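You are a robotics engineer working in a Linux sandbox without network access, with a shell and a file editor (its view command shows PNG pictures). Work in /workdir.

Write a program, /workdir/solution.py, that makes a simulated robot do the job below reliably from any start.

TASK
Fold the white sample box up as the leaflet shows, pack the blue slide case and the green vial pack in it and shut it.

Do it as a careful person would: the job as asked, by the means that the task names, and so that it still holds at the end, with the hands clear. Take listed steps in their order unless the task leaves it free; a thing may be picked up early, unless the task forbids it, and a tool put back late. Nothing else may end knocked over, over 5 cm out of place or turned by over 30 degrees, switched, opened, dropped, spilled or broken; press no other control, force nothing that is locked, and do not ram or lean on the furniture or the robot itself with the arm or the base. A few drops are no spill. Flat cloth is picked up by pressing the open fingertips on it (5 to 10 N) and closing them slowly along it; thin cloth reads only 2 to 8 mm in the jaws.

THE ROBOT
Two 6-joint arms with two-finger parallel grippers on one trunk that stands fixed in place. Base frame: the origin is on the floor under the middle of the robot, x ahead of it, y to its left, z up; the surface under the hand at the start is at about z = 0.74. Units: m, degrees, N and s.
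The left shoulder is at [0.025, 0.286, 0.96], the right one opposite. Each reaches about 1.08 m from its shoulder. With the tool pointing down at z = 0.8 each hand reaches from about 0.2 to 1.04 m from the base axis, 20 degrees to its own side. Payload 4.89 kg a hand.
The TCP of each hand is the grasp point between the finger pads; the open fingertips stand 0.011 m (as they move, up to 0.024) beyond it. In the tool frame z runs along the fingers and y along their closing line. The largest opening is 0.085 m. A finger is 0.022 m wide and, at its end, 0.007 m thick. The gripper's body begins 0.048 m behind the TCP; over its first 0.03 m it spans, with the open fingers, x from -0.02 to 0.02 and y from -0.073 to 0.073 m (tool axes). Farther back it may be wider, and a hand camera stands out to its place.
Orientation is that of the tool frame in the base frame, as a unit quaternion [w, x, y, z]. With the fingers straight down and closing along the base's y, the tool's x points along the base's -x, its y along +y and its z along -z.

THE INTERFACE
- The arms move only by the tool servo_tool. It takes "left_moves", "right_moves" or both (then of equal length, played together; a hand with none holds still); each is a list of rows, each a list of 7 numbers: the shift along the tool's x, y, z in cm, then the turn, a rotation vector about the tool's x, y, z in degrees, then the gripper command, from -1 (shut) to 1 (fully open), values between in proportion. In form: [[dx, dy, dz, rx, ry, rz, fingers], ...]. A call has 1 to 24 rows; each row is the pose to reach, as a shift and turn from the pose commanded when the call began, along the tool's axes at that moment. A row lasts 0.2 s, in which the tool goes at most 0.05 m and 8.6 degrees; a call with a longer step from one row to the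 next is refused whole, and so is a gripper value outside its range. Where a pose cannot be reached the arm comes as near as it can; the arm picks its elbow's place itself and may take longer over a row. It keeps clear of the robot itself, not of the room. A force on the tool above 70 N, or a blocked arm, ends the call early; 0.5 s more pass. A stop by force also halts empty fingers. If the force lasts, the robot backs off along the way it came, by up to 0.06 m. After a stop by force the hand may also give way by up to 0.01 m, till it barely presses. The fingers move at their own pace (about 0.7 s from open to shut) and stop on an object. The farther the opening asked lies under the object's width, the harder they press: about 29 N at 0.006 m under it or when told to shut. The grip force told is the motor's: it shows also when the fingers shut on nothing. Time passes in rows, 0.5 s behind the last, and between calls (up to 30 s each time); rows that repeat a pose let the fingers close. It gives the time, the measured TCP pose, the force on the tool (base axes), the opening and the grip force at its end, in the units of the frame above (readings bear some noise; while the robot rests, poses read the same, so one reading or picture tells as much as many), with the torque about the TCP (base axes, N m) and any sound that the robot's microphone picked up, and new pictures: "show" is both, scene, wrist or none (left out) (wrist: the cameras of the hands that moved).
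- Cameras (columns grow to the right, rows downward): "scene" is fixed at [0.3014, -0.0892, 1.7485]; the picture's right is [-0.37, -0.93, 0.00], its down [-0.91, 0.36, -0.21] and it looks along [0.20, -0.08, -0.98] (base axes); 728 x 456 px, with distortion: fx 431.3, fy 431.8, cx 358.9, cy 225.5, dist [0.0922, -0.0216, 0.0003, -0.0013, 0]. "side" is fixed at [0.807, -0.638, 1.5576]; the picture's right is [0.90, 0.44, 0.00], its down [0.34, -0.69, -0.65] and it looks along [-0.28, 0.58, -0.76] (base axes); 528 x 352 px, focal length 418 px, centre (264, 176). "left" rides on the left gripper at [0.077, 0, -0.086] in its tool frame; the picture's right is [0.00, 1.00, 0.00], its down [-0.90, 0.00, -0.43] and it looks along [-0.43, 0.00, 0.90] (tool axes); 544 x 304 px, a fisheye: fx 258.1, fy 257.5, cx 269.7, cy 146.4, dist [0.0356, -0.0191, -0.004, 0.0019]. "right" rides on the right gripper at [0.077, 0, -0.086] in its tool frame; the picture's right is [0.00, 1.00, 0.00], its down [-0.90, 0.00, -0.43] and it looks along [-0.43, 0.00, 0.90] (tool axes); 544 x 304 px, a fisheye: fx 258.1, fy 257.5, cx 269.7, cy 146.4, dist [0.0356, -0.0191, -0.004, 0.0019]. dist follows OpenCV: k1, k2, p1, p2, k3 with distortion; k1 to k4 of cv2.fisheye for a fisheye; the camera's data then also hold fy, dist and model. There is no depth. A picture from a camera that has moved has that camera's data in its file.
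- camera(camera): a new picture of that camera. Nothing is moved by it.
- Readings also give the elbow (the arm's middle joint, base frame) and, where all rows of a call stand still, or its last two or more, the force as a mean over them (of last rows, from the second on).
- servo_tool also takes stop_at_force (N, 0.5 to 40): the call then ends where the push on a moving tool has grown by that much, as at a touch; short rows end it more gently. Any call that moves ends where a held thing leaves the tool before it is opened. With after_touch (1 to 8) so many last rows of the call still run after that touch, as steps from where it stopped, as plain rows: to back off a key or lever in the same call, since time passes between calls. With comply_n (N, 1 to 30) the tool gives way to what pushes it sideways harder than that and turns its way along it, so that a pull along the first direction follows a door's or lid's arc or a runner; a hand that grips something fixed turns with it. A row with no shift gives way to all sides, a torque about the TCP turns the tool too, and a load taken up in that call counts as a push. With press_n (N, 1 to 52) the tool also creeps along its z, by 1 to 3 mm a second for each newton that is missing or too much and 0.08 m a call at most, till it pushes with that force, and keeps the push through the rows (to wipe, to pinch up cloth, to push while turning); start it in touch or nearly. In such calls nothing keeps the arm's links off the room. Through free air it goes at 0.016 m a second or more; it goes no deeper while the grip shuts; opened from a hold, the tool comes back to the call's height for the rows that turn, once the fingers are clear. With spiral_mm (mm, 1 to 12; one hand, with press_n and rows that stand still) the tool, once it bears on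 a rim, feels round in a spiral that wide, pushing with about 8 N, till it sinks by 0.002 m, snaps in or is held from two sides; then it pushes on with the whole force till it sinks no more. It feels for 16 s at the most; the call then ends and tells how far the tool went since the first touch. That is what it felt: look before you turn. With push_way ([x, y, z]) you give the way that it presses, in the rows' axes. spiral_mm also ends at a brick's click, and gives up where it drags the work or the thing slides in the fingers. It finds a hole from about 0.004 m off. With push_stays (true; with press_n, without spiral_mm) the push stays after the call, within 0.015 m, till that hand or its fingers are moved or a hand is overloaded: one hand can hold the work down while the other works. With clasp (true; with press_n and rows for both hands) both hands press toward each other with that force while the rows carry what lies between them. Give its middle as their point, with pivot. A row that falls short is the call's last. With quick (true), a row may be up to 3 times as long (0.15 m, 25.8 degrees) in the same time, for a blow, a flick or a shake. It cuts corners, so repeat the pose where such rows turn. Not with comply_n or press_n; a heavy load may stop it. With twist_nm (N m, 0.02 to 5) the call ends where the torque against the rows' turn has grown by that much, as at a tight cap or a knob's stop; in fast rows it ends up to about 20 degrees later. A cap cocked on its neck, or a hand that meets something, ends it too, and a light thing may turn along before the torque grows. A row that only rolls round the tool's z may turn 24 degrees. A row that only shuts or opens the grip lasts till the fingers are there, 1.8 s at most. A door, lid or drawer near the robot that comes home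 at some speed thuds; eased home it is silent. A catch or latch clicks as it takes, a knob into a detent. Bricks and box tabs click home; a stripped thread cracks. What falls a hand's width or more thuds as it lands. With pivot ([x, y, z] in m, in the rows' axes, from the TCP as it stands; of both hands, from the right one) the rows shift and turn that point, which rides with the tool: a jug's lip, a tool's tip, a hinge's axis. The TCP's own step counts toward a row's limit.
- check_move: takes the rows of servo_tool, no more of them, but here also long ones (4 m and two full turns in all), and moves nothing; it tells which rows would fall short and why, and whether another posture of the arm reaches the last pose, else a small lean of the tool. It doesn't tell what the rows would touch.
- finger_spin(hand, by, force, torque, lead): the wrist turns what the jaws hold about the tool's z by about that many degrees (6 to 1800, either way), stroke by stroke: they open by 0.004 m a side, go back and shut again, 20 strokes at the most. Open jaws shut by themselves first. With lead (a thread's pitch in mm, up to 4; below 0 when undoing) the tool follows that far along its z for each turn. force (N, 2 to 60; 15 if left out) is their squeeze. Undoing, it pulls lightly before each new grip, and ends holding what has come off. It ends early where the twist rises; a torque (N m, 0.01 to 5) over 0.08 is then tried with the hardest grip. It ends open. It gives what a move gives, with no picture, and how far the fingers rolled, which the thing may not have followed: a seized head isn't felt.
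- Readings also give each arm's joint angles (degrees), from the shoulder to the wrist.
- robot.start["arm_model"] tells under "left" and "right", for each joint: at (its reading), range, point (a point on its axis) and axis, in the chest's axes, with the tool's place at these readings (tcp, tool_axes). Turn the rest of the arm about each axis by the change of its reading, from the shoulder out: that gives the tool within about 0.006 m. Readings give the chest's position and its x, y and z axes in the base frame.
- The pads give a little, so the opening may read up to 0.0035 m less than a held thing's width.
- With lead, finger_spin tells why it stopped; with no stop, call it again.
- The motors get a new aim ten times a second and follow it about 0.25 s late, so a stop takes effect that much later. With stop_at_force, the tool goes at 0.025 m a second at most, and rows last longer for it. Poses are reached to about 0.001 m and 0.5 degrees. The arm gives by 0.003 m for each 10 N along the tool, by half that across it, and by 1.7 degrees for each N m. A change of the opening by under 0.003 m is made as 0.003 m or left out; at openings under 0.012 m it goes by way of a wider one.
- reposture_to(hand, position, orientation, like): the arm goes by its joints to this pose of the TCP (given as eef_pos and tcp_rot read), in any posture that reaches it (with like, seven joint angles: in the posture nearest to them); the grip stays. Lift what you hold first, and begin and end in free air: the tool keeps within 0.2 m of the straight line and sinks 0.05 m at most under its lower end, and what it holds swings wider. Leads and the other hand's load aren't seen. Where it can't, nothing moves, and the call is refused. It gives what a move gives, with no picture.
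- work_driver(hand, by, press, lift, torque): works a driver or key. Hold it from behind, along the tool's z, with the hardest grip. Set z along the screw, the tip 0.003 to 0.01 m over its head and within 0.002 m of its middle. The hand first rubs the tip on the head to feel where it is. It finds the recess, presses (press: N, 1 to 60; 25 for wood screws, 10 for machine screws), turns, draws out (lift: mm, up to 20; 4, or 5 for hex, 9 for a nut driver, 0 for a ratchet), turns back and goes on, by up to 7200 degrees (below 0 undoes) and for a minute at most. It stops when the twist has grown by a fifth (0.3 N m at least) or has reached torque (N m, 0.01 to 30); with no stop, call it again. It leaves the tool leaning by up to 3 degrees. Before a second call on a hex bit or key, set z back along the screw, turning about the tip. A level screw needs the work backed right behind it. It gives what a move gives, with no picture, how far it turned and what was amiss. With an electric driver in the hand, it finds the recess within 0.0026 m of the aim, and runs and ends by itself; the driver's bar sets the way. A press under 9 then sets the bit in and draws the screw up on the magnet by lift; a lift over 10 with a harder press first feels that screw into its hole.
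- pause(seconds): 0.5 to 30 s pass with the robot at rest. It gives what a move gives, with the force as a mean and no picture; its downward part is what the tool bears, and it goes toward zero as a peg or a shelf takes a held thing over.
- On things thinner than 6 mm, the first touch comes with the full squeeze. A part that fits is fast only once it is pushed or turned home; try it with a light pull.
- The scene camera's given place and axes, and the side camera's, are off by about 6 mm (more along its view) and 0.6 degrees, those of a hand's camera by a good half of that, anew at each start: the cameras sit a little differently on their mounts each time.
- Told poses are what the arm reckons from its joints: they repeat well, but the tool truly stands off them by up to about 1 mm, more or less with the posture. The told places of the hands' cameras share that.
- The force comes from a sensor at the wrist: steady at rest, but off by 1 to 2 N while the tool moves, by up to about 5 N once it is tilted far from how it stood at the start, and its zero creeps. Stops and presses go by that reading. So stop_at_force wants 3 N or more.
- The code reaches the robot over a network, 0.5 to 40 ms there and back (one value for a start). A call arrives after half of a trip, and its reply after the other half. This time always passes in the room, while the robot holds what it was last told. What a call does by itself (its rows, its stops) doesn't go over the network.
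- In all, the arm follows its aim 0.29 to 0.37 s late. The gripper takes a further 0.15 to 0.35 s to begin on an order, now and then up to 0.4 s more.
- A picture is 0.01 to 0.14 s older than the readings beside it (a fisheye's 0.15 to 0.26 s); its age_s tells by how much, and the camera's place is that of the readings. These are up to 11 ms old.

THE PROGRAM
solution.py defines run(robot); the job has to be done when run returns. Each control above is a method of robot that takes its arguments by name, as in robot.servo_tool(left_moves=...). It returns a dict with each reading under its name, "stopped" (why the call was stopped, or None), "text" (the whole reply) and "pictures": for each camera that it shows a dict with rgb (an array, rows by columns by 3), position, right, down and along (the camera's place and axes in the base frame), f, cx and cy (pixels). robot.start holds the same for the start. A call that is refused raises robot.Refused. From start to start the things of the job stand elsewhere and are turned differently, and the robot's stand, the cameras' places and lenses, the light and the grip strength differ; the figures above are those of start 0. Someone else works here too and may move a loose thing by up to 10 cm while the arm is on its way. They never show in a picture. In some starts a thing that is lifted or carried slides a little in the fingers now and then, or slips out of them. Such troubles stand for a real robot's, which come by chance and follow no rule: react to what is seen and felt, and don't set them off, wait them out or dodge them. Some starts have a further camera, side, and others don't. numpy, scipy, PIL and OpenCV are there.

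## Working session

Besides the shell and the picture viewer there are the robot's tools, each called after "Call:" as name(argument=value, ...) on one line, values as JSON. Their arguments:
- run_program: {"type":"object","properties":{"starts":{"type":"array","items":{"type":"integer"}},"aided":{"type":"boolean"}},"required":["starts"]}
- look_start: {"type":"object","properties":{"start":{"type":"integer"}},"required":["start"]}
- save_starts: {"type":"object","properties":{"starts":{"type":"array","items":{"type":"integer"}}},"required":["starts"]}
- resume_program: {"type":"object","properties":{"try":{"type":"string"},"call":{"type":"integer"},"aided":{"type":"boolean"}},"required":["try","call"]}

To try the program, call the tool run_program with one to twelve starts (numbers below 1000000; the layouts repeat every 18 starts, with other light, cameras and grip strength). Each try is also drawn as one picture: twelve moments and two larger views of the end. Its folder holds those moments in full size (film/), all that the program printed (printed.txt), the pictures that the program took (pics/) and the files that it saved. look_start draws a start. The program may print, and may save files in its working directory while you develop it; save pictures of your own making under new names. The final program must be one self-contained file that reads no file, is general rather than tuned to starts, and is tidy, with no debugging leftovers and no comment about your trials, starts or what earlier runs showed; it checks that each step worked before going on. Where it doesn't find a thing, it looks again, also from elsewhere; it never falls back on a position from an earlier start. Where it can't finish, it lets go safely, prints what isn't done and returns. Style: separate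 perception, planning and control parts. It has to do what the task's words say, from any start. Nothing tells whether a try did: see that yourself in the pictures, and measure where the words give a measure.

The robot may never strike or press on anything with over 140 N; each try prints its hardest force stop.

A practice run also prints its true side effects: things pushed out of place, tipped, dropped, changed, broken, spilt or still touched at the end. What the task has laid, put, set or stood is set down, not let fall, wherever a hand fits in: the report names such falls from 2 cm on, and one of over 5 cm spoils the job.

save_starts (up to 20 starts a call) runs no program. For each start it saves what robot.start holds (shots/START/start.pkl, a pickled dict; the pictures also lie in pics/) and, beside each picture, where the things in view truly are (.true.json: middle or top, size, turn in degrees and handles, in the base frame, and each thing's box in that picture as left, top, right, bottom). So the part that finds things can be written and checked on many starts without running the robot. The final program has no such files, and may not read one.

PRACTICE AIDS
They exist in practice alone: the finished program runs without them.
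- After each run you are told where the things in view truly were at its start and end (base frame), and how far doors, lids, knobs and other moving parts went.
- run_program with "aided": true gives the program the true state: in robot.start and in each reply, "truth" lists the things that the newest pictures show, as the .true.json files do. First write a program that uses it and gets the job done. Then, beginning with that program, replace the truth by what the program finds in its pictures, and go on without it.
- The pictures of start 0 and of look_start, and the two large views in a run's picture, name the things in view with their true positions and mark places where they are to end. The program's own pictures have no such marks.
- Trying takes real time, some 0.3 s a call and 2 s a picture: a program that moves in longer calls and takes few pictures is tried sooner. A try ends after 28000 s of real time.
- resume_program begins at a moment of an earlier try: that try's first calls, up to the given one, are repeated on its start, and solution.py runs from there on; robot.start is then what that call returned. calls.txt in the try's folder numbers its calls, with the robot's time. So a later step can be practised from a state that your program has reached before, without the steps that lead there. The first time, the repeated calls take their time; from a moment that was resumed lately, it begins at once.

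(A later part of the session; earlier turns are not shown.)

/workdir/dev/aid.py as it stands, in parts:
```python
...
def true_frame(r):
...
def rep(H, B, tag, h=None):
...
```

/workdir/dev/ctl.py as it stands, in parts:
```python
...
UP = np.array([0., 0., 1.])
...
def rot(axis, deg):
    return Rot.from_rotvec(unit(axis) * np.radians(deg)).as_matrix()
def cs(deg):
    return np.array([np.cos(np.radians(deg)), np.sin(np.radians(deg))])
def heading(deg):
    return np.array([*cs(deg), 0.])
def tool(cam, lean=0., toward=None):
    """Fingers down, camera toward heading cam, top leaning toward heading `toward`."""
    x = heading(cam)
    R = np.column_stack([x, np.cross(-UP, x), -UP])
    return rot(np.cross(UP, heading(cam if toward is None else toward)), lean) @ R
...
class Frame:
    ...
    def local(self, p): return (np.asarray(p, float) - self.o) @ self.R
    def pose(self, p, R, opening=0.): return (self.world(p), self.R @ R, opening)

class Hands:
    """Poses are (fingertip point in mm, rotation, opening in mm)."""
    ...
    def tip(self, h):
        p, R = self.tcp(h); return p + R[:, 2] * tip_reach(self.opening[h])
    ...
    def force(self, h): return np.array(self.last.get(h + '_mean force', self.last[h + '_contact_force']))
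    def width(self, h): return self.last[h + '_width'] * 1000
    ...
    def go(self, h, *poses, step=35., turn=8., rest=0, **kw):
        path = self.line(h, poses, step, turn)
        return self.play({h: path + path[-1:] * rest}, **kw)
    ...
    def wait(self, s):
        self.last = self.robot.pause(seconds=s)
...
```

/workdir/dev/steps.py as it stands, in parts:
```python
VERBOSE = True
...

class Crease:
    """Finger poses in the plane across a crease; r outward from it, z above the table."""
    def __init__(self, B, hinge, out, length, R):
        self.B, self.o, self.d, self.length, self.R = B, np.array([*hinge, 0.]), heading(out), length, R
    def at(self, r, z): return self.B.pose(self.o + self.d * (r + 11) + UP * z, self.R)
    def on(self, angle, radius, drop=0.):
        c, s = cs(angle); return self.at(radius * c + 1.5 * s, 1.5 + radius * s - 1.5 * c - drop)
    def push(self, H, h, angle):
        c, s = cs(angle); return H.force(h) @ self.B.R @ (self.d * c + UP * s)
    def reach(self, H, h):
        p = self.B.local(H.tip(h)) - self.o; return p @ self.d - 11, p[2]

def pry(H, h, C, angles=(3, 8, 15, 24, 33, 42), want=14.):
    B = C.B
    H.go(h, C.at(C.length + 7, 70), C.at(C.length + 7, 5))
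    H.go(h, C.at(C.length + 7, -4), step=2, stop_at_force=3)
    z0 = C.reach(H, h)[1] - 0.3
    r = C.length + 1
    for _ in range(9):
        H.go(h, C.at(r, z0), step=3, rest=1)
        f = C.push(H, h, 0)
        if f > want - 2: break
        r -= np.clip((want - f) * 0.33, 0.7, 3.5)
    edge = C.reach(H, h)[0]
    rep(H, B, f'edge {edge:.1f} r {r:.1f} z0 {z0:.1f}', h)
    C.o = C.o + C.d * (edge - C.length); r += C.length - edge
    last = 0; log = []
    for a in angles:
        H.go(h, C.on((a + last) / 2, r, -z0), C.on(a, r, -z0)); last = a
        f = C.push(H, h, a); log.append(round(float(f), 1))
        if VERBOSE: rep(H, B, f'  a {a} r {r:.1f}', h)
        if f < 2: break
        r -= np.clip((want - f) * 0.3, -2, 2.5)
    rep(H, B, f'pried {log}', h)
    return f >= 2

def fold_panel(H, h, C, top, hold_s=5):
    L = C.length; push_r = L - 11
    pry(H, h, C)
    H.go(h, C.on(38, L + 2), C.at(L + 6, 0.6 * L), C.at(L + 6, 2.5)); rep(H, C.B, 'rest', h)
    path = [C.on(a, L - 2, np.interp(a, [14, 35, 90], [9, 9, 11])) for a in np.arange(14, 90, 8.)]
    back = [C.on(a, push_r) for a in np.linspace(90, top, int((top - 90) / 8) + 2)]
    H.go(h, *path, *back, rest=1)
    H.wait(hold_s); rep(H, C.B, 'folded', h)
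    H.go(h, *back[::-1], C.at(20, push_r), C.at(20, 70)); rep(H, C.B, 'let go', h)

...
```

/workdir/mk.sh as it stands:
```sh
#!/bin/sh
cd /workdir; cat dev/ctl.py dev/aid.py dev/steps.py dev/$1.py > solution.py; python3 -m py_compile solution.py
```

Call:
resume_program(try="010_start3", call=53, aided=true)

```text
start 3: the program ran to its end; ended at 114 s after 12 calls; force stops 0; side effects: sp box is still touched; picture: runs/013_start3/film.png
truly, at the start (base frame, m): white sample box middle [0.56, -0.013, 0.741], turned 177.0 degrees; blue slide case middle [0.461, 0.237, 0.749], turned 159.0 degrees; white sample box inside top [0.56, -0.015, 0.743], turned 177.0 degrees; green vial pack middle [0.355, -0.183, 0.749], turned -153.0 degrees; white sample box left lid wing middle [0.646, -0.206, 0.741], turned to 0.0 degrees (shut 90.0, open 0.0); white sample box inner wall middle [0.567, 0.137, 0.741], turned to 0.0 degrees (shut 90.0, open 0.0); white sample box lid middle [0.551, -0.199, 0.741], turned to 0.0 degrees (shut 90.0, open 0.0); white sample box lid flap middle [0.547, -0.285, 0.741], turned to 0.0 degrees (shut 90.0, open 0.0); white sample box wall top middle [0.566, 0.11, 0.741], turned to -0.0 degrees (shut 90.0, open 0.0); white sample box left back ear middle [0.66, -0.113, 0.741], turned to 0.0 degrees (shut 90.0, open 0.0); white sample box back wall middle [0.555, -0.109, 0.741], turned to -0.0 degrees (shut 90.0, open 0.0); white sample box front wall middle [0.564, 0.083, 0.741], turned to -0.0 degrees (shut 90.0, open 0.0); white sample box right lid wing middle [0.456, -0.197, 0.741], turned to 0.0 degrees (shut 90.0, open 0.0); white sample box left front ear middle [0.67, 0.079, 0.741], turned to -0.0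 degrees (shut 90.0, open 0.0); white sample box right front ear middle [0.459, 0.089, 0.741], turned to -0.0 degrees (shut 90.0, open 0.0); white sample box left side middle [0.665, -0.018, 0.741], turned to -0.0 degrees (shut 90.0, open 0.0)
truly, at the end (base frame, m): white sample box middle [0.564, -0.014, 0.741], turned 177.0 degrees; blue slide case middle [0.461, 0.237, 0.749], turned 159.0 degrees; white sample box inside top [0.564, -0.015, 0.743], turned 177.0 degrees; green vial pack middle [0.355, -0.183, 0.749], turned -153.0 degrees; white sample box inner wall middle [0.573, 0.136, 0.744], turned to -1.6 degrees (shut 90.0, open 0.0); white sample box back wall middle [0.559, -0.109, 0.741], turned to 0.3 degrees (shut 90.0, open 0.0); white sample box wall top middle [0.571, 0.109, 0.742], turned to 4.6 degrees (shut 90.0, open 0.0); white sample box right side middle [0.477, -0.009, 0.765], turned to 75.6 degrees (shut 90.0, open 0.0); white sample box left side middle [0.651, -0.019, 0.765], turned to 77.7 degrees (shut 90.0, open 0.0); white sample box right back ear middle [0.471, -0.104, 0.765], turned to -0.3 degrees (shut 90.0, open 0.0); white sample box left back ear middle [0.646, -0.114, 0.765], turned to -1.2 degrees (shut 90.0, open 0.0); white sample box front wall middle [0.57, 0.082, 0.742], turned to 0.5 degrees (shut 90.0, open 0.0); white sample box right front ear middle [0.508, 0.065, 0.772], turned to 75.1 degrees (shut 90.0, open 0.0); white sample box left front ear middle [0.628, 0.061, 0.771], turned to 70.3 degrees (shut 90.0, open 0.0); white sample box lid middle [0.553, -0.2, 0.742], turned to -0.2 degrees (shut 90.0, open 0.0); white sample box right lid wing middle [0.458, -0.197, 0.742], turned to -0.0 degrees (shut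 90.0, open 0.0)
truly, parts that move: white sample box left lid wing turns from 90 (shut) to 0 (open) degrees: 0 at the start, 0 to 0 on the way, 0 at the end; white sample box inner wall turns from 90 (shut) to 0 (open) degrees: 0 at the start, -1.6 to 13.9 on the way, -1.6 at the end; white sample box lid turns from 90 (shut) to 0 (open) degrees: 0 at the start, -0.2 to 0 on the way, -0.2 at the end; white sample box lid flap turns from 90 (shut) to 0 (open) degrees: 0 at the start, 0 to 0 on the way, 0 at the end; white sample box wall top turns from 90 (shut) to 0 (open) degrees: -0 at the start, -0 to 15.3 on the way, 4.6 at the end; white sample box left back ear turns from 90 (shut) to 0 (open) degrees: 0 at the start, -1.2 to 0 on the way, -1.2 at the end; white sample box back wall turns from 90 (shut) to 0 (open) degrees: -0 at the start, -0 to 0.3 on the way, 0.3 at the end; white sample box front wall turns from 90 (shut) to 0 (open) degrees: -0 at the start, -0 to 12.5 on the way, 0.5 at the end
106 edge 100.4 r 97.3 z0 -0.2: tip [-183.2, -0.1, 0.4] F [-11.0, 0.2, 3.1] | Ls 78 Rs 76 Lfe 70 Rfe 75 Lbe -1 | box [0, 0, 1] 0 t0
107   a 2 r 98.1: tip [-183.1, -0.1, 2.3] F [-10.4, 0.6, -0.1] | Ls 78 Rs 76 Lfe 70 Rfe 75 Lbe -1 | box [0, 0, 1] 0 t0
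108   a 7 r 97.9: tip [-182.2, -0.1, 11.0] F [-10.0, 1.0, 0.2] | Ls 78 Rs 76 Lfe 70 Rfe 75 Lbe -1 fw 4 wt 3 iw 2 | box [0, 0, 1] 0 t0
109   a 14 r 97.6: tip [-179.8, -0.5, 22.8] F [-9.5, 0.0, 1.3] | Ls 78 Rs 76 Lfe 70 Rfe 75 Lbe -1 fw 5 wt 8 iw 7 | box [1, 0, 1] 0 t0
110   a 21 r 97.2: tip [-175.7, -0.2, 34.3] F [-8.1, 0.0, 1.3] | Ls 78 Rs 76 Lfe 70 Rfe 75 Lbe -1 fw 9 wt 11 iw 11 | box [1, 0, 1] 0 t0
111   a 28 r 96.3: tip [-169.9, -0.4, 44.8] F [-7.0, 0.3, 1.8] | Ls 78 Rs 76 Lfe 70 Rfe 75 Lbe -1 fw 12 wt 15 iw 14 | box [1, 0, 1] 0 t0
112   a 35 r 95.1: tip [-160.3, -0.9, 53.9] F [-0.0, 0.1, 0.0] | Ls 78 Rs 76 Lfe 70 Rfe 75 Lbe -1 wt 4 iw -2 | box [1, 0, 1] 0 t0
112 pried [10.3, 9.9, 9.6, 8.0, 7.1, 0.0]: tip [-160.3, -0.9, 53.9] F [-0.0, 0.1, 0.0] | Ls 78 Rs 76 Lfe 70 Rfe 75 Lbe -1 wt 4 iw -2 | box [1, 0, 1] 0 t0
114 rest: tip [-194.4, -0.3, 14.7] F [0.3, 0.1, 0.2] | Ls 78 Rs 76 Lfe 70 Rfe 75 Lbe -1 wt 5 iw -2 | box [1, 0, 1] 0 t0
```

```bash
cd /workdir && python3 - <<'EOF'
s=open('dev/steps.py').read()
old=s[s.index("class Crease:"):s.index("def fold_panel")]
new='''class Crease:
    """Poses of the fingertip's leading corner in the plane across a crease; r outward from it, z above the table."""
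    def __init__(self, B, hinge, out, length, R):
        self.B, self.o, self.d, self.length, self.R = B, np.array([*hinge, 0.]), heading(out), length, R
    def at(self, r, z, lean=0.):
        T = rot(np.cross(UP, self.d), lean)
        return self.B.pose(self.o + self.d * r + UP * z + 11 * T @ self.d, T @ self.R)
    def on(self, angle, radius, drop=0., lean=0.):
        c, s = cs(angle); return self.at(radius * c + 1.5 * s, 1.5 + radius * s - 1.5 * c - drop, lean)
    def push(self, H, h, angle):
        c, s = cs(angle); return H.force(h) @ self.B.R @ (self.d * c + UP * s)
    def reach(self, H, h):
        p = self.B.local(H.tip(h)) - self.o; return p @ self.d - 11, p[2]

def pry(H, h, C, angles=(3, 8, 15, 24, 33, 42), want=14., follow=0.):
    B = C.B
    H.go(h, C.at(C.length + 7, 70), C.at(C.length + 7, 5))
    H.go(h, C.at(C.length + 7, -4), step=2, stop_at_force=3)
    z0 = C.reach(H, h)[1] - 0.3
    r = C.length + 1
    for _ in range(9):
        H.go(h, C.at(r, z0), step=3, rest=1)
        f = C.push(H, h, 0)
        if f > want - 2: break
        r -= np.clip((want - f) * 0.33, 0.7, 3.5)
    edge = C.reach(H, h)[0]
    rep(H, B, f'edge {edge:.1f} r {r:.1f} z0 {z0:.1f}', h)
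    C.o = C.o + C.d * (edge - C.length); r += C.length - edge
    last = 0; log = []
    for a in angles:
        H.go(h, *[C.on(b, r, -z0, -follow * max(0, b - 7)) for b in ((a + last) / 2, a)]); last = a
        f = C.push(H, h, a); log.append(round(float(f), 1))
        if VERBOSE: rep(H, B, f'  a {a} r {r:.1f}', h)
        if f < 2: break
        r -= np.clip((want - f) * 0.3, -2, 2.5)
    rep(H, B, f'pried {log}', h)
    return f >= 2

'''
open('dev/steps.py','w').write(s.replace(old,new))
EOF
cat > dev/e9.py <<'EOF'
def run(robot):
    H = Hands(robot); B = true_frame(robot.start); h = 'left'
    C = Crease(B, (-71.8, 0), 180, 101.2, tool(180))
    pry(H, h, C, angles=(2, 7, 14, 21, 28, 35, 42), want=9, follow=0.8)
    L = C.length
    H.wait(2); rep(H, B, 'held', h)
    H.go(h, C.on(38, L + 3, 0, -25), C.at(L + 12, 0.6 * L), C.at(L + 12, 15), show='both'); rep(H, B, 'rest', h)
EOF
./mk.sh e9
```

```text
(no output)
```

Call:
resume_program(try="010_start3", call=53, aided=true)

```text
start 3: the program ran to its end; ended at 117 s after 13 calls; force stops 0; side effects: sp box is still touched; picture: runs/014_start3/film.png
truly, at the start (base frame, m): white sample box middle [0.56, -0.013, 0.741], turned 177.0 degrees; blue slide case middle [0.461, 0.237, 0.749], turned 159.0 degrees; white sample box inside top [0.56, -0.015, 0.743], turned 177.0 degrees; green vial pack middle [0.355, -0.183, 0.749], turned -153.0 degrees; white sample box left lid wing middle [0.646, -0.206, 0.741], turned to 0.0 degrees (shut 90.0, open 0.0); white sample box inner wall middle [0.567, 0.137, 0.741], turned to 0.0 degrees (shut 90.0, open 0.0); white sample box lid middle [0.551, -0.199, 0.741], turned to 0.0 degrees (shut 90.0, open 0.0); white sample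 box lid flap middle [0.547, -0.285, 0.741], turned to 0.0 degrees (shut 90.0, open 0.0); white sample box wall top middle [0.566, 0.11, 0.741], turned to -0.0 degrees (shut 90.0, open 0.0); white sample box left back ear middle [0.66, -0.113, 0.741], turned to 0.0 degrees (shut 90.0, open 0.0); white sample box back wall middle [0.555, -0.109, 0.741], turned to -0.0 degrees (shut 90.0, open 0.0); white sample box front wall middle [0.564, 0.083, 0.741], turned to -0.0 degrees (shut 90.0, open 0.0); white sample box right lid wing middle [0.456, -0.197, 0.741], turned to 0.0 degrees (shut 90.0, open 0.0); white sample box left front ear middle [0.67, 0.079, 0.741], turned to -0.0 degrees (shut 90.0, open 0.0); white sample box right front ear middle [0.459, 0.089, 0.741], turned to -0.0 degrees (shut 90.0, open 0.0); white sample box left side middle [0.665, -0.018, 0.741], turned to -0.0 degrees (shut 90.0, open 0.0)
truly, at the end (base frame, m): white sample box middle [0.564, -0.013, 0.741], turned 177.0 degrees; blue slide case middle [0.461, 0.237, 0.749], turned 159.0 degrees; white sample box inside top [0.564, -0.015, 0.743], turned 177.0 degrees; green vial pack middle [0.355, -0.183, 0.749], turned -153.0 degrees; white sample box inner wall middle [0.573, 0.136, 0.742], turned to -1.0 degrees (shut 90.0, open 0.0); white sample box back wall middle [0.559, -0.109, 0.741], turned to 0.3 degrees (shut 90.0, open 0.0); white sample box wall top middle [0.571, 0.109, 0.742], turned to -1.0 degrees (shut 90.0, open 0.0); white sample box right side middle [0.477, -0.008, 0.765], turned to 75.6 degrees (shut 90.0, open 0.0); white sample box left side middle [0.651, -0.019, 0.765], turned to 77.7 degrees (shut 90.0, open 0.0); white sample box right back ear middle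 [0.471, -0.103, 0.765], turned to -0.3 degrees (shut 90.0, open 0.0); white sample box left back ear middle [0.646, -0.114, 0.765], turned to -1.2 degrees (shut 90.0, open 0.0); white sample box front wall middle [0.57, 0.082, 0.742], turned to 1.1 degrees (shut 90.0, open 0.0); white sample box right front ear middle [0.508, 0.066, 0.772], turned to 75.1 degrees (shut 90.0, open 0.0); white sample box left front ear middle [0.628, 0.061, 0.771], turned to 70.3 degrees (shut 90.0, open 0.0); white sample box lid middle [0.553, -0.199, 0.742], turned to -0.3 degrees (shut 90.0, open 0.0); white sample box right lid wing middle [0.458, -0.197, 0.742], turned to -0.0 degrees (shut 90.0, open 0.0)
truly, parts that move: white sample box left lid wing turns from 90 (shut) to 0 (open) degrees: 0 at the start, 0 to 0 on the way, 0 at the end; white sample box inner wall turns from 90 (shut) to 0 (open) degrees: 0 at the start, -1 to 12.8 on the way, -1 at the end; white sample box lid turns from 90 (shut) to 0 (open) degrees: 0 at the start, -0.3 to 0 on the way, -0.3 at the end; white sample box lid flap turns from 90 (shut) to 0 (open) degrees: 0 at the start, 0 to 0 on the way, 0 at the end; white sample box wall top turns from 90 (shut) to 0 (open) degrees: -0 at the start, -1 to 14 on the way, -1 at the end; white sample box left back ear turns from 90 (shut) to 0 (open) degrees: 0 at the start, -1.2 to 0 on the way, -1.2 at the end; white sample box back wall turns from 90 (shut) to 0 (open) degrees: -0 at the start, -0 to 0.3 on the way, 0.3 at the end; white sample box front wall turns from 90 (shut) to 0 (open) degrees: -0 at the start, -0 to 13.5 on the way, 1.1 at the end
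106 edge 100.5 r 97.7 z0 -0.2: tip [-183.3, 0.2, 0.4] F [-7.1, 1.0, 2.4] | Ls 78 Rs 76 Lfe 70 Rfe 75 Lbe -1 | box [0, 0, 1] 0 t0
107   a 2 r 98.3: tip [-183.0, 0.3, 2.6] F [-6.6, 1.1, -0.1] | Ls 78 Rs 76 Lfe 70 Rfe 75 Lbe -1 fw 1 | box [0, 0, 1] 0 t0
108   a 7 r 97.6: tip [-182.4, 0.2, 10.5] F [-9.1, 1.3, 0.0] | Ls 78 Rs 76 Lfe 70 Rfe 75 Lbe -1 fw 4 wt 2 iw 2 | box [0, 0, 1] 0 t0
109   a 14 r 97.6: tip [-179.8, -0.1, 24.1] F [-8.3, 0.9, 1.1] | Ls 78 Rs 76 Lfe 70 Rfe 75 Lbe -1 fw 6 wt 8 iw 7 | box [0, 0, 1] 0 t0
110   a 21 r 97.4: tip [-175.8, 0.1, 36.4] F [-7.6, 1.3, 1.3] | Ls 78 Rs 76 Lfe 70 Rfe 75 Lbe -1 fw 10 wt 10 iw 10 | box [0, 0, 1] 0 t0
111   a 28 r 97.0: tip [-169.7, -0.2, 48.5] F [-6.7, -0.4, 1.5] | Ls 78 Rs 76 Lfe 70 Rfe 75 Lbe -1 fw 14 wt 14 iw 13 | box [0, 0, 1] 0 t0
112   a 35 r 96.2: tip [-160.9, -0.3, 59.4] F [-0.2, 0.1, -0.1] | Ls 78 Rs 76 Lfe 70 Rfe 75 Lbe -1 fw 1 | box [0, 0, 1] 0 t0
112 pried [6.6, 9.0, 8.3, 7.5, 6.6, 0.1]: tip [-160.9, -0.3, 59.4] F [-0.2, 0.1, -0.1] | Ls 78 Rs 76 Lfe 70 Rfe 75 Lbe -1 fw 1 | box [0, 0, 1] 0 t0
115 held: tip [-161.0, -0.3, 59.3] F [-0.2, 0.2, -0.0] | Ls 78 Rs 76 Lfe 70 Rfe 75 Lbe -1 fw 1 | box [0, 0, 1] 0 t0
117 rest: tip [-195.1, -0.0, 14.7] F [0.1, 0.0, 0.4] | Ls 78 Rs 76 Lfe 70 Rfe 75 Lbe -1 fw 1 | box [0, 0, 1] 0 t0
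```

```bash
cd /workdir && cat > dev/e9.py <<'EOF'
def run(robot):
    H = Hands(robot); B = true_frame(robot.start); h = 'left'
    C = Crease(B, (-122, 0), 180, 51, tool(180))
    pry(H, h, C, angles=(3, 10, 19, 28, 37, 46), want=13)
    L = C.length
    H.wait(2); rep(H, B, 'held', h)
    H.go(h, C.on(42, L + 2), C.at(L + 8, 0.6 * L), C.at(L + 12, 12, 30), show='both'); rep(H, B, 'rest', h)
    C = Crease(B, (-71.8, 0), 180, 101.2, tool(180)); L = C.length
    for a in (10, 20, 30, 42, 54, 66, 78, 90):
        H.go(h, C.on(a, np.interp(a, [10, 30, 60, 90], [97, 93, 88, 85]), np.interp(a, [10, 30, 90], [6, 8, 0]), np.interp(a, [30, 90], [30, 10])), step=10); rep(H, B, f'up {a}', h)
    H.wait(2); rep(H, B, 'up', h)
    H.go(h, C.at(30, 80), C.at(95, 75), show='both'); rep(H, B, 'free', h)
EOF
./mk.sh e9
```

```text
(no output)
```

Call:
resume_program(try="010_start3", call=53, aided=true)

```text
start 3: the program ran to its end; ended at 131 s after 24 calls; force stops 0; side effects: sp box is still touched; picture: runs/015_start3/film.png
truly, at the start (base frame, m): white sample box middle [0.56, -0.013, 0.741], turned 177.0 degrees; blue slide case middle [0.461, 0.237, 0.749], turned 159.0 degrees; white sample box inside top [0.56, -0.015, 0.743], turned 177.0 degrees; green vial pack middle [0.355, -0.183, 0.749], turned -153.0 degrees; white sample box left lid wing middle [0.646, -0.206, 0.741], turned to 0.0 degrees (shut 90.0, open 0.0); white sample box inner wall middle [0.567, 0.137, 0.741], turned to 0.0 degrees (shut 90.0, open 0.0); white sample box lid middle [0.551, -0.199, 0.741], turned to 0.0 degrees (shut 90.0, open 0.0); white sample box lid flap middle [0.547, -0.285, 0.741], turned to 0.0 degrees (shut 90.0, open 0.0); white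 sample box wall top middle [0.566, 0.11, 0.741], turned to -0.0 degrees (shut 90.0, open 0.0); white sample box left back ear middle [0.66, -0.113, 0.741], turned to 0.0 degrees (shut 90.0, open 0.0); white sample box back wall middle [0.555, -0.109, 0.741], turned to -0.0 degrees (shut 90.0, open 0.0); white sample box front wall middle [0.564, 0.083, 0.741], turned to -0.0 degrees (shut 90.0, open 0.0); white sample box right lid wing middle [0.456, -0.197, 0.741], turned to 0.0 degrees (shut 90.0, open 0.0); white sample box left front ear middle [0.67, 0.079, 0.741], turned to -0.0 degrees (shut 90.0, open 0.0); white sample box right front ear middle [0.459, 0.089, 0.741], turned to -0.0 degrees (shut 90.0, open 0.0); white sample box left side middle [0.665, -0.018, 0.741], turned to -0.0 degrees (shut 90.0, open 0.0)
truly, at the end (base frame, m): white sample box middle [0.564, -0.014, 0.741], turned 177.0 degrees; blue slide case middle [0.461, 0.237, 0.749], turned 159.0 degrees; white sample box inside top [0.564, -0.016, 0.743], turned 177.0 degrees; green vial pack middle [0.355, -0.183, 0.749], turned -153.0 degrees; white sample box back wall middle [0.558, -0.11, 0.741], turned to 0.3 degrees (shut 90.0, open 0.0); white sample box inner wall middle [0.571, 0.112, 0.797], turned to 12.7 degrees (shut 90.0, open 0.0); white sample box wall top middle [0.571, 0.097, 0.774], turned to 6.5 degrees (shut 90.0, open 0.0); white sample box right side middle [0.475, -0.009, 0.764], turned to 72.5 degrees (shut 90.0, open 0.0); white sample box left side middle [0.653, -0.02, 0.764], turned to 71.3 degrees (shut 90.0, open 0.0); white sample box right back ear middle [0.47, -0.104, 0.764], turned to -0.3 degrees (shut 90.0, open 0.0); white sample box left back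 ear middle [0.648, -0.115, 0.764], turned to -1.2 degrees (shut 90.0, open 0.0); white sample box front wall middle [0.569, 0.076, 0.757], turned to 39.0 degrees (shut 90.0, open 0.0); white sample box right front ear middle [0.507, 0.065, 0.773], turned to 75.1 degrees (shut 90.0, open 0.0); white sample box left front ear middle [0.632, 0.06, 0.773], turned to 70.3 degrees (shut 90.0, open 0.0); white sample box lid middle [0.553, -0.2, 0.742], turned to -0.2 degrees (shut 90.0, open 0.0); white sample box right lid wing middle [0.458, -0.198, 0.742], turned to -0.0 degrees (shut 90.0, open 0.0)
truly, parts that move: white sample box left lid wing turns from 90 (shut) to 0 (open) degrees: 0 at the start, 0 to 0 on the way, 0 at the end; white sample box inner wall turns from 90 (shut) to 0 (open) degrees: 0 at the start, 0 to 29.5 on the way, 12.7 at the end; white sample box lid turns from 90 (shut) to 0 (open) degrees: 0 at the start, -0.2 to 0 on the way, -0.2 at the end; white sample box lid flap turns from 90 (shut) to 0 (open) degrees: 0 at the start, 0 to 0 on the way, 0 at the end; white sample box wall top turns from 90 (shut) to 0 (open) degrees: -0 at the start, -0 to 18.1 on the way, 6.5 at the end; white sample box left back ear turns from 90 (shut) to 0 (open) degrees: 0 at the start, -1.2 to 0 on the way, -1.2 at the end; white sample box back wall turns from 90 (shut) to 0 (open) degrees: -0 at the start, -0 to 0.3 on the way, 0.3 at the end; white sample box front wall turns from 90 (shut) to 0 (open) degrees: -0 at the start, -0.1 to 75.6 on the way, 39 at the end
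s 76 Lfe 70 Rfe 75 Lbe -1 | box [0, 0, 1] 0 t0
108   a 3 r 46.2: tip [-182.6, -0.4, 1.2] F [-12.7, 1.3, -0.2] | Ls 78 Rs 76 Lfe 70 Rfe 75 Lbe -1 | box [1, 0, 1] 0 t0
110   a 10 r 46.1: tip [-182.2, -0.2, 6.6] F [-13.6, -0.1, 0.2] | Ls 78 Rs 76 Lfe 70 Rfe 75 Lbe -1 fw 3 | box [1, 0, 1] 0 t0
110   a 19 r 46.2: tip [-180.9, -0.2, 14.1] F [-13.9, -0.7, 1.3] | Ls 78 Rs 76 Lfe 70 Rfe 75 Lbe -1 fw 3 wt 6 iw 5 | box [1, 0, 1] 0 t0
112   a 28 r 46.4: tip [-177.8, -0.4, 22.1] F [-12.4, -1.0, 2.3] | Ls 78 Rs 76 Lfe 70 Rfe 75 Lbe -1 wt 12 iw 12 | box [1, 0, 1] 0 t0
113   a 37 r 46.1: tip [-173.9, -0.3, 28.5] F [-12.9, -0.3, 4.3] | Ls 78 Rs 76 Lfe 70 Rfe 75 Lbe -1 wt 18 iw 17 | box [1, 0, 1] 0 t0
114   a 46 r 46.0: tip [-169.4, 0.1, 34.4] F [-13.3, -2.8, 7.7] | Ls 78 Rs 76 Lfe 70 Rfe 75 Lbe -1 wt 18 iw 26 | box [1, 0, 1] 0 t0
114 pried [12.7, 13.4, 13.5, 12.0, 12.9, 14.7]: tip [-169.4, 0.1, 34.4] F [-13.3, -2.8, 7.7] | Ls 78 Rs 76 Lfe 70 Rfe 75 Lbe -1 wt 18 iw 26 | box [1, 0, 1] 0 t0
116 held: tip [-167.7, 0.5, 33.8] F [-9.8, -0.6, 5.2] | Ls 78 Rs 76 Lfe 70 Rfe 75 Lbe -1 wt 18 iw 30 | box [1, 0, 1] 0 t0
118 rest: tip [-193.3, -0.7, 6.6] F [-0.0, 0.3, 1.2] | Ls 78 Rs 76 Lfe 70 Rfe 75 Lbe -1 wt 6 iw 12 | box [1, 0, 1] 0 t0
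119 up 10: tip [-177.3, 0.3, 5.8] F [-0.9, 0.4, 2.4] | Ls 78 Rs 76 Lfe 70 Rfe 75 Lbe -1 wt 6 iw 12 | box [1, 0, 1] 0 t0
120 up 20: tip [-171.0, -0.5, 19.5] F [-1.4, 0.7, 0.2] | Ls 78 Rs 76 Lfe 70 Rfe 75 Lbe -1 fw 6 wt 9 iw 16 | box [1, 0, 1] 0 t0
121 up 30: tip [-163.1, -0.2, 32.7] F [-2.0, 1.2, 0.1] | Ls 78 Rs 76 Lfe 70 Rfe 75 Lbe -1 fw 11 wt 13 iw 20 | box [1, 0, 1] 0 t0
122 up 42: tip [-150.6, -0.1, 49.5] F [-2.1, 1.5, -0.3] | Ls 78 Rs 76 Lfe 70 Rfe 75 Lbe -1 fw 20 wt 16 iw 25 | box [1, 0, 1] 0 t0
124 up 54: tip [-135.9, -0.2, 63.0] F [-2.1, 0.5, 0.0] | Ls 78 Rs 76 Lfe 70 Rfe 75 Lbe -1 fw 34 wt 16 iw 25 | box [1, 0, 1] 0 t0
125 up 66: tip [-119.6, 0.4, 73.8] F [-2.2, -0.5, 0.9] | Ls 74 Rs 76 Lfe 74 Rfe 75 Lbe -1 fw 48 wt 15 iw 23 | box [1, 0, 1] 0 t0
126 up 78: tip [-101.7, 0.4, 81.1] F [-1.9, -0.0, 0.9] | Ls 72 Rs 73 Lfe 79 Rfe 80 Lbe -1 fw 63 wt 14 iw 21 | box [1, 0, 1] 0 t0
127 up 90: tip [-84.3, 1.1, 84.4] F [-1.8, -0.4, 0.0] | Ls 71 Rs 72 Lfe 84 Rfe 84 Lbe -1 fw 76 wt 13 iw 20 | box [1, 0, 1] 0 t0
129 up: tip [-84.1, 1.0, 84.4] F [-1.6, -0.4, 0.6] | Ls 71 Rs 72 Lfe 84 Rfe 84 Lbe -1 fw 76 wt 13 iw 20 | box [1, 0, 1] 0 t0
131 free: tip [-177.8, -0.2, 74.3] F [0.1, 0.2, 0.2] | Ls 71 Rs 72 Lfe 70 Rfe 75 Lbe -1 fw 39 wt 6 iw 13 | box [1, 0, 1] 0 t0
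```

```bash
cd /workdir && ls runs/015_start3/pics runs/015_start3/film; python3 - <<'EOF'
import cv2,glob,numpy as np
fs=sorted(glob.glob('runs/015_start3/pics/*left.png'))
ims=[cv2.resize(cv2.imread(f),None,fx=1.6,fy=1.6) for f in fs[-2:]]
cv2.imwrite('dev/a.png',np.vstack(ims))
EOF
```

```text
runs/015_start3/film:
00_97s.png
01_103s.png
02_103s.png
03_108s.png
04_116s.png
05_116s.png
06_118s.png
07_118s.png
08_125s.png
09_131s.png
10_131s.png
11_131s.png

runs/015_start3/pics:
087_left.json
087_left.png
087_scene.json
087_scene.png
098_left.json
098_left.png
098_scene.json
098_scene.png
```

View /workdir/dev/a.png

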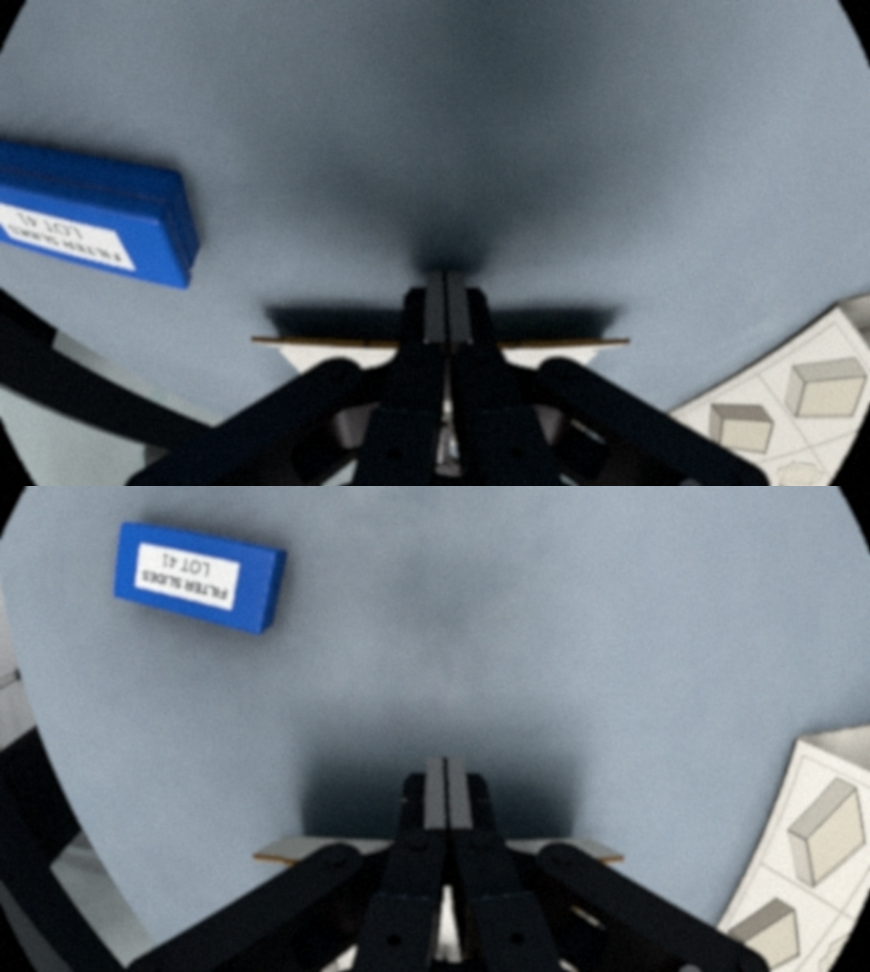

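```bash
cd /workdir && tail -2 runs/015_start3/calls.txt && cat > dev/e10.py <<'EOF'
def straddle(B, u, z, lean, opening):
    """Pose with the outer fingertip's inner edge at (u, z)."""
    c, s = cs(lean)
    return B.pose((u + c * opening / 2, 0, z + s * opening / 2), tool(-90, lean, 180), opening)

def run(robot):
    H = Hands(robot); B = true_frame(robot.start); h = 'left'
    H.go(h, straddle(B, -195, 55, 45, 50), straddle(B, -190, 38, 45, 50), show='both'); rep(H, B, 'start', h)
    for a in [(-120, 38, 45, 50), (-95, 40, 45, 50), (-82, 42, 45, 50), (-73.3, 42, 45, 50), (-73.3, 42, 30, 47), (-73.3, 42, 15, 43), (-73.3, 42, 0, 40), (-73.3, 30, 0, 40), (-73.3, 18, 0, 40), (-73.3, 18, 0, 30), (-73.3, 18, 0, 20), (-73.3, 18, 0, 14)]:
        H.go(h, straddle(B, *a), step=10, turn=5, rest=1, show='wrist'); rep(H, B, f'{a} w {H.width(h):.1f}', h)
    H.go(h, B.pose((-68.5, 0, 18), tool(-90), 0), rest=4, show='wrist'); rep(H, B, f'pinch w {H.width(h):.1f}', h)
    print(H.last['text'])
    H.go(h, B.pose((-68.5, 0, 18), tool(-90), 30), rest=3); rep(H, B, 'open', h)
    H.go(h, B.pose((-68.5, 0, 80), tool(-90), 30), B.pose((-68.5, 30, 140), tool(-90), 30), show='both'); rep(H, B, 'up', h)
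EOF
./mk.sh e10
```

```text
76 129.2 s pause
77 130.6 s servo_tool
```

Call:
resume_program(try="015_start3", call=77, aided=true)

```text
start 3: the program ran to its end; ended at 162 s after 16 calls; force stops 0; side effects: sp box is still touched; picture: runs/016_start3/film.png
truly, at the start (base frame, m): white sample box middle [0.56, -0.013, 0.741], turned 177.0 degrees; blue slide case middle [0.461, 0.237, 0.749], turned 159.0 degrees; white sample box inside top [0.56, -0.015, 0.743], turned 177.0 degrees; green vial pack middle [0.355, -0.183, 0.749], turned -153.0 degrees; white sample box left lid wing middle [0.646, -0.206, 0.741], turned to 0.0 degrees (shut 90.0, open 0.0); white sample box inner wall middle [0.567, 0.137, 0.741], turned to 0.0 degrees (shut 90.0, open 0.0); white sample box lid middle [0.551, -0.199, 0.741], turned to 0.0 degrees (shut 90.0, open 0.0); white sample box lid flap middle [0.547, -0.285, 0.741], turned to 0.0 degrees (shut 90.0, open 0.0); white sample box wall top middle [0.566, 0.11, 0.741], turned to -0.0 degrees (shut 90.0, open 0.0); white sample box left back ear middle [0.66, -0.113, 0.741], turned to 0.0 degrees (shut 90.0, open 0.0); white sample box back wall middle [0.555, -0.109, 0.741], turned to -0.0 degrees (shut 90.0, open 0.0); white sample box front wall middle [0.564, 0.083, 0.741], turned to -0.0 degrees (shut 90.0, open 0.0); white sample box right lid wing middle [0.456, -0.197, 0.741], turned to 0.0 degrees (shut 90.0, open 0.0); white sample box left front ear middle [0.67, 0.079, 0.741], turned to -0.0 degrees (shut 90.0, open 0.0); white sample box right front ear middle [0.459, 0.089, 0.741], turned to -0.0 degrees (shut 90.0, open 0.0); white sample box left side middle [0.665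, -0.018, 0.741], turned to -0.0 degrees (shut 90.0, open 0.0)
truly, at the end (base frame, m): white sample box middle [0.564, -0.014, 0.741], turned 177.0 degrees; blue slide case middle [0.461, 0.237, 0.749], turned 159.0 degrees; white sample box inside top [0.564, -0.016, 0.743], turned 177.0 degrees; green vial pack middle [0.355, -0.183, 0.749], turned -153.0 degrees; white sample box back wall middle [0.558, -0.11, 0.742], turned to 0.5 degrees (shut 90.0, open 0.0); white sample box inner wall middle [0.569, 0.08, 0.809], turned to 43.3 degrees (shut 90.0, open 0.0); white sample box right side middle [0.477, -0.009, 0.765], turned to 78.0 degrees (shut 90.0, open 0.0); white sample box left side middle [0.65, -0.019, 0.765], turned to 78.4 degrees (shut 90.0, open 0.0); white sample box right back ear middle [0.472, -0.104, 0.765], turned to -0.3 degrees (shut 90.0, open 0.0); white sample box left back ear middle [0.645, -0.114, 0.765], turned to -1.2 degrees (shut 90.0, open 0.0); white sample box wall top middle [0.57, 0.087, 0.784], turned to 11.9 degrees (shut 90.0, open 0.0); white sample box left front ear middle [0.626, 0.056, 0.771], turned to 79.3 degrees (shut 90.0, open 0.0); white sample box front wall middle [0.569, 0.072, 0.761], turned to 54.2 degrees (shut 90.0, open 0.0); white sample box right front ear middle [0.51, 0.063, 0.771], turned to 79.1 degrees (shut 90.0, open 0.0); white sample box lid middle [0.553, -0.2, 0.742], turned to -0.5 degrees (shut 90.0, open 0.0); white sample box right lid wing middle [0.458, -0.197, 0.742], turned to -0.0 degrees (shut 90.0, open 0.0)
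truly, parts that move: white sample box left lid wing turns from 90 (shut) to 0 (open) degrees: 0 at the start, 0 to 0 on the way, 0 at the end; white sample box inner wall turns from 90 (shut) to 0 (open) degrees: 0 at the start, 0 to 76.7 on the way, 43.3 at the end; white sample box lid turns from 90 (shut) to 0 (open) degrees: 0 at the start, -0.5 to 0 on the way, -0.5 at the end; white sample box lid flap turns from 90 (shut) to 0 (open) degrees: 0 at the start, 0 to 0 on the way, 0 at the end; white sample box wall top turns from 90 (shut) to 0 (open) degrees: -0 at the start, -0 to 28.9 on the way, 11.9 at the end; white sample box left back ear turns from 90 (shut) to 0 (open) degrees: 0 at the start, -1.2 to 0 on the way, -1.2 at the end; white sample box back wall turns from 90 (shut) to 0 (open) degrees: -0 at the start, -0 to 0.5 on the way, 0.5 at the end; white sample box front wall turns from 90 (shut) to 0 (open) degrees: -0 at the start, -0.1 to 97.8 on the way, 54.2 at the end
 [0, 0, 1] 0 t0
147 (-73.3, 30, 0, 40) w 46.4: tip [-54.0, 1.0, 32.1] F [-3.3, 1.9, 5.9] | Ls 76 Rs 76 Lfe 111 Rfe 111 Lbe -1 fw 94 wt 27 iw 49 | box [0, 0, 1] 0 t0
149 (-73.3, 18, 0, 40) w 49.6: tip [-54.4, 1.0, 23.2] F [-4.8, -0.7, 13.2] | Ls 77 Rs 77 Lfe 110 Rfe 111 Lbe -1 fw 94 wt 27 iw 50 | box [0, 0, 1] 0 t0
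150 (-73.3, 18, 0, 30) w 46.7: tip [-57.4, 0.9, 22.1] F [0.2, 1.0, 9.8] | Ls 77 Rs 77 Lfe 105 Rfe 105 Lbe -1 fw 90 wt 27 iw 55 | box [0, 0, 1] 0 t0
151 (-73.3, 18, 0, 20) w 46.1: tip [-61.0, 0.9, 21.4] F [2.7, -0.1, 7.6] | Ls 77 Rs 77 Lfe 100 Rfe 100 Lbe -1 fw 86 wt 27 iw 60 | box [0, 0, 1] 0 t0
!! left 6.6 stopped in row 2 (left hand): the held thing left the tool; the commanded pose is now the measured one 0.0, 1.0]]
stopped in row 2 (left hand): the held thing left the tool; the commanded pose is now the measured one
152 (-73.3, 18, 0, 14) w 45.2: tip [-63.3, 1.1, 23.9] F [0.0, -2.1, 4.9] | Ls 77 Rs 77 Lfe 93 Rfe 94 Lbe -1 fw 84 wt 26 iw 60 | box [0, 0, 1] 0 t0
154 pinch w 44.4: tip [-67.6, 0.9, 20.7] F [3.7, 2.8, 12.0] | Ls 78 Rs 78 Lfe 87 Rfe 87 Lbe -1 fw 79 wt 20 iw 74 | box [0, 0, 1] 0 t0
time: 154.2
left_eef_pos: [0.5688, 0.0534, 0.7844]
left_tcp_rot: [0.003, 0.03, 1.0, -0.003]
left_contact_force: [3.2, -4.1, 10.9]
left_mean force: [2.53, -3.89, 11.96]
left_torque: [-0.02, 0.04, 0.06]
left_width: 0.0444
left_gripper_force: 6.2
left_joint angles: [23.3, 34.6, 0.0, 101.8, 136.8, 89.8, 19.9]
left_elbow: [0.2791, 0.3181, 1.31]
right_eef_pos: [0.5612, -0.0525, 0.7677]
right_tcp_rot: [0.227, -0.66, 0.686, 0.206]
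right_contact_force: [1.2, -2.8, 37.6]
right_mean force: [1.27, -2.98, 37.35]
right_still pressing with: 38
right_torque: [0.08, 0.02, -0.01]
right_width: 0.0
right_gripper_force: 17.7
right_joint angles: [10.4, 37.0, 0.0, 117.2, 164.3, 55.6, -74.2]
right_elbow: [0.31, -0.3668, 1.299]
left joints allow a turn about the tool's z of: [190.0, -150.0]
chest position: [-0.0008, -0.0002, 0.96]
chest axes: [[1.0, 0.0, 0.0008], [0.0, 1.0, 0.0001], [-0.0008, -0.0001, 1.0]]
161 open: tip [-68.6, 0.9, 19.5] F [1.9, 1.5, 8.8] | Ls 79 Rs 79 Lfe 87 Rfe 87 Lbe -1 fw 78 wt 20 iw 77 | box [0, 0, 1] 0 t0
!! left 17.3 stopped in row 4 (left hand): the held thing left the tool; the commanded pose is now the measured one 0.0, 1.0]]
stopped in row 4 (left hand): the held thing left the tool; the commanded pose is now the measured one
162 up: tip [-69.0, 23.0, 124.1] F [0.2, 0.2, -0.5] | Ls 78 Rs 78 Lfe 79 Rfe 79 Lbe -1 fw 54 wt 12 iw 43 | box [0, 0, 1] 0 t0
```

```bash
cd /workdir && head -12 runs/016_start3/printed.txt | cut -c1-220; python3 - <<'EOF'
import cv2,glob,numpy as np
fs=sorted(glob.glob('runs/016_start3/pics/*left.png'))
print(fs)
ims=[cv2.imread(f) for f in fs]
ims=[ims[i] for i in (2,4,5,6,7,8)]
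cv2.imwrite('dev/a.png',np.vstack([np.hstack(ims[i:i+2]) for i in (0,2,4)]))
EOF
```

```text
134 start: tip [-172.0, 0.4, 55.4] F [-0.1, 0.3, 1.6] | Ls 71 Rs 72 Lfe 70 Rfe 75 Lbe -1 fw 39 wt 6 iw 13 | box [0, 0, 1] 0 t0
136 (-120, 38, 45, 50) w 50.3: tip [-102.3, 0.2, 56.1] F [-1.6, 1.4, 2.0] | Ls 70 Rs 71 Lfe 84 Rfe 84 Lbe -1 fw 75 wt 10 iw 17 | box [0, 0, 1] 0 t0
138 (-95, 40, 45, 50) w 50.0: tip [-77.2, 0.2, 57.9] F [-2.3, 1.0, 1.1] | Ls 70 Rs 71 Lfe 97 Rfe 97 Lbe -1 fw 93 wt 10 iw 17 | box [0, 0, 1] 0 t0
139 (-82, 42, 45, 50) w 50.8: tip [-64.8, 0.5, 60.4] F [-2.9, 0.6, 2.3] | Ls 70 Rs 71 Lfe 106 Rfe 107 Lbe -1 fw 95 wt 14 iw 20 | box [0, 0, 1] 0 t0
140 (-73.3, 42, 45, 50) w 51.2: tip [-56.1, 0.1, 60.2] F [-3.0, 0.9, 2.8] | Ls 70 Rs 71 Lfe 109 Rfe 112 Lbe -1 fw 97 wt 16 iw 24 | box [0, 0, 1] 0 t0
142 (-73.3, 42, 30, 47) w 48.8: tip [-53.1, 0.4, 55.7] F [-2.5, -1.0, 6.2] | Ls 70 Rs 70 Lfe 116 Rfe 116 Lbe -1 fw 98 wt 27 iw 30 | box [0, 0, 1] 0 t0
144 (-73.3, 42, 15, 43) w 45.2: tip [-50.6, 0.5, 54.4] F [0.8, -2.3, 15.4] | Ls 73 Rs 73 Lfe 122 Rfe 122 Lbe -1 fw 98 wt 29 iw 42 | box [0, 0, 1] 0 t0
145 (-73.3, 42, 0, 40) w 45.6: tip [-52.0, 0.9, 46.3] F [1.1, -1.0, 8.8] | Ls 75 Rs 75 Lfe 115 Rfe 115 Lbe -1 fw 93 wt 28 iw 52 | box [0, 0, 1] 0 t0
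147 (-73.3, 30, 0, 40) w 46.4: tip [-54.0, 1.0, 32.1] F [-3.3, 1.9, 5.9] | Ls 76 Rs 76 Lfe 111 Rfe 111 Lbe -1 fw 94 wt 27 iw 49 | box [0, 0, 1] 0 t0
149 (-73.3, 18, 0, 40) w 49.6: tip [-54.4, 1.0, 23.2] F [-4.8, -0.7, 13.2] | Ls 77 Rs 77 Lfe 110 Rfe 111 Lbe -1 fw 94 wt 27 iw 50 | box [0, 0, 1] 0 t0
150 (-73.3, 18, 0, 30) w 46.7: tip [-57.4, 0.9, 22.1] F [0.2, 1.0, 9.8] | Ls 77 Rs 77 Lfe 105 Rfe 105 Lbe -1 fw 90 wt 27 iw 55 | box [0, 0, 1] 0 t0
151 (-73.3, 18, 0, 20) w 46.1: tip [-61.0, 0.9, 21.4] F [2.7, -0.1, 7.6] | Ls 77 Rs 77 Lfe 100 Rfe 100 Lbe -1 fw 86 wt 27 iw 60 | box [0, 0, 1] 0 t0
['runs/016_start3/pics/100_left.png', 'runs/016_start3/pics/101_left.png', 'runs/016_start3/pics/102_left.png', 'runs/016_start3/pics/103_left.png', 'runs/016_start3/pics/104_left.png', 'runs/016_start3/pics/105_left.png', 'runs/016_start3/pics/106_left.png', 'runs/016_start3/pics/108_left.png', 'runs/016_start3/pics/109_left.png', 'runs/016_start3/pics/110_left.png', 'runs/016_start3/pics/111_left.png', 'runs/016_start3/pics/113_left.png', 'runs/016_start3/pics/114_left.png', 'runs/016_start3/pics/115_left.png', 'runs/016_start3/pics/116_left.png', 'runs/016_start3/pics/119_left.png']
```

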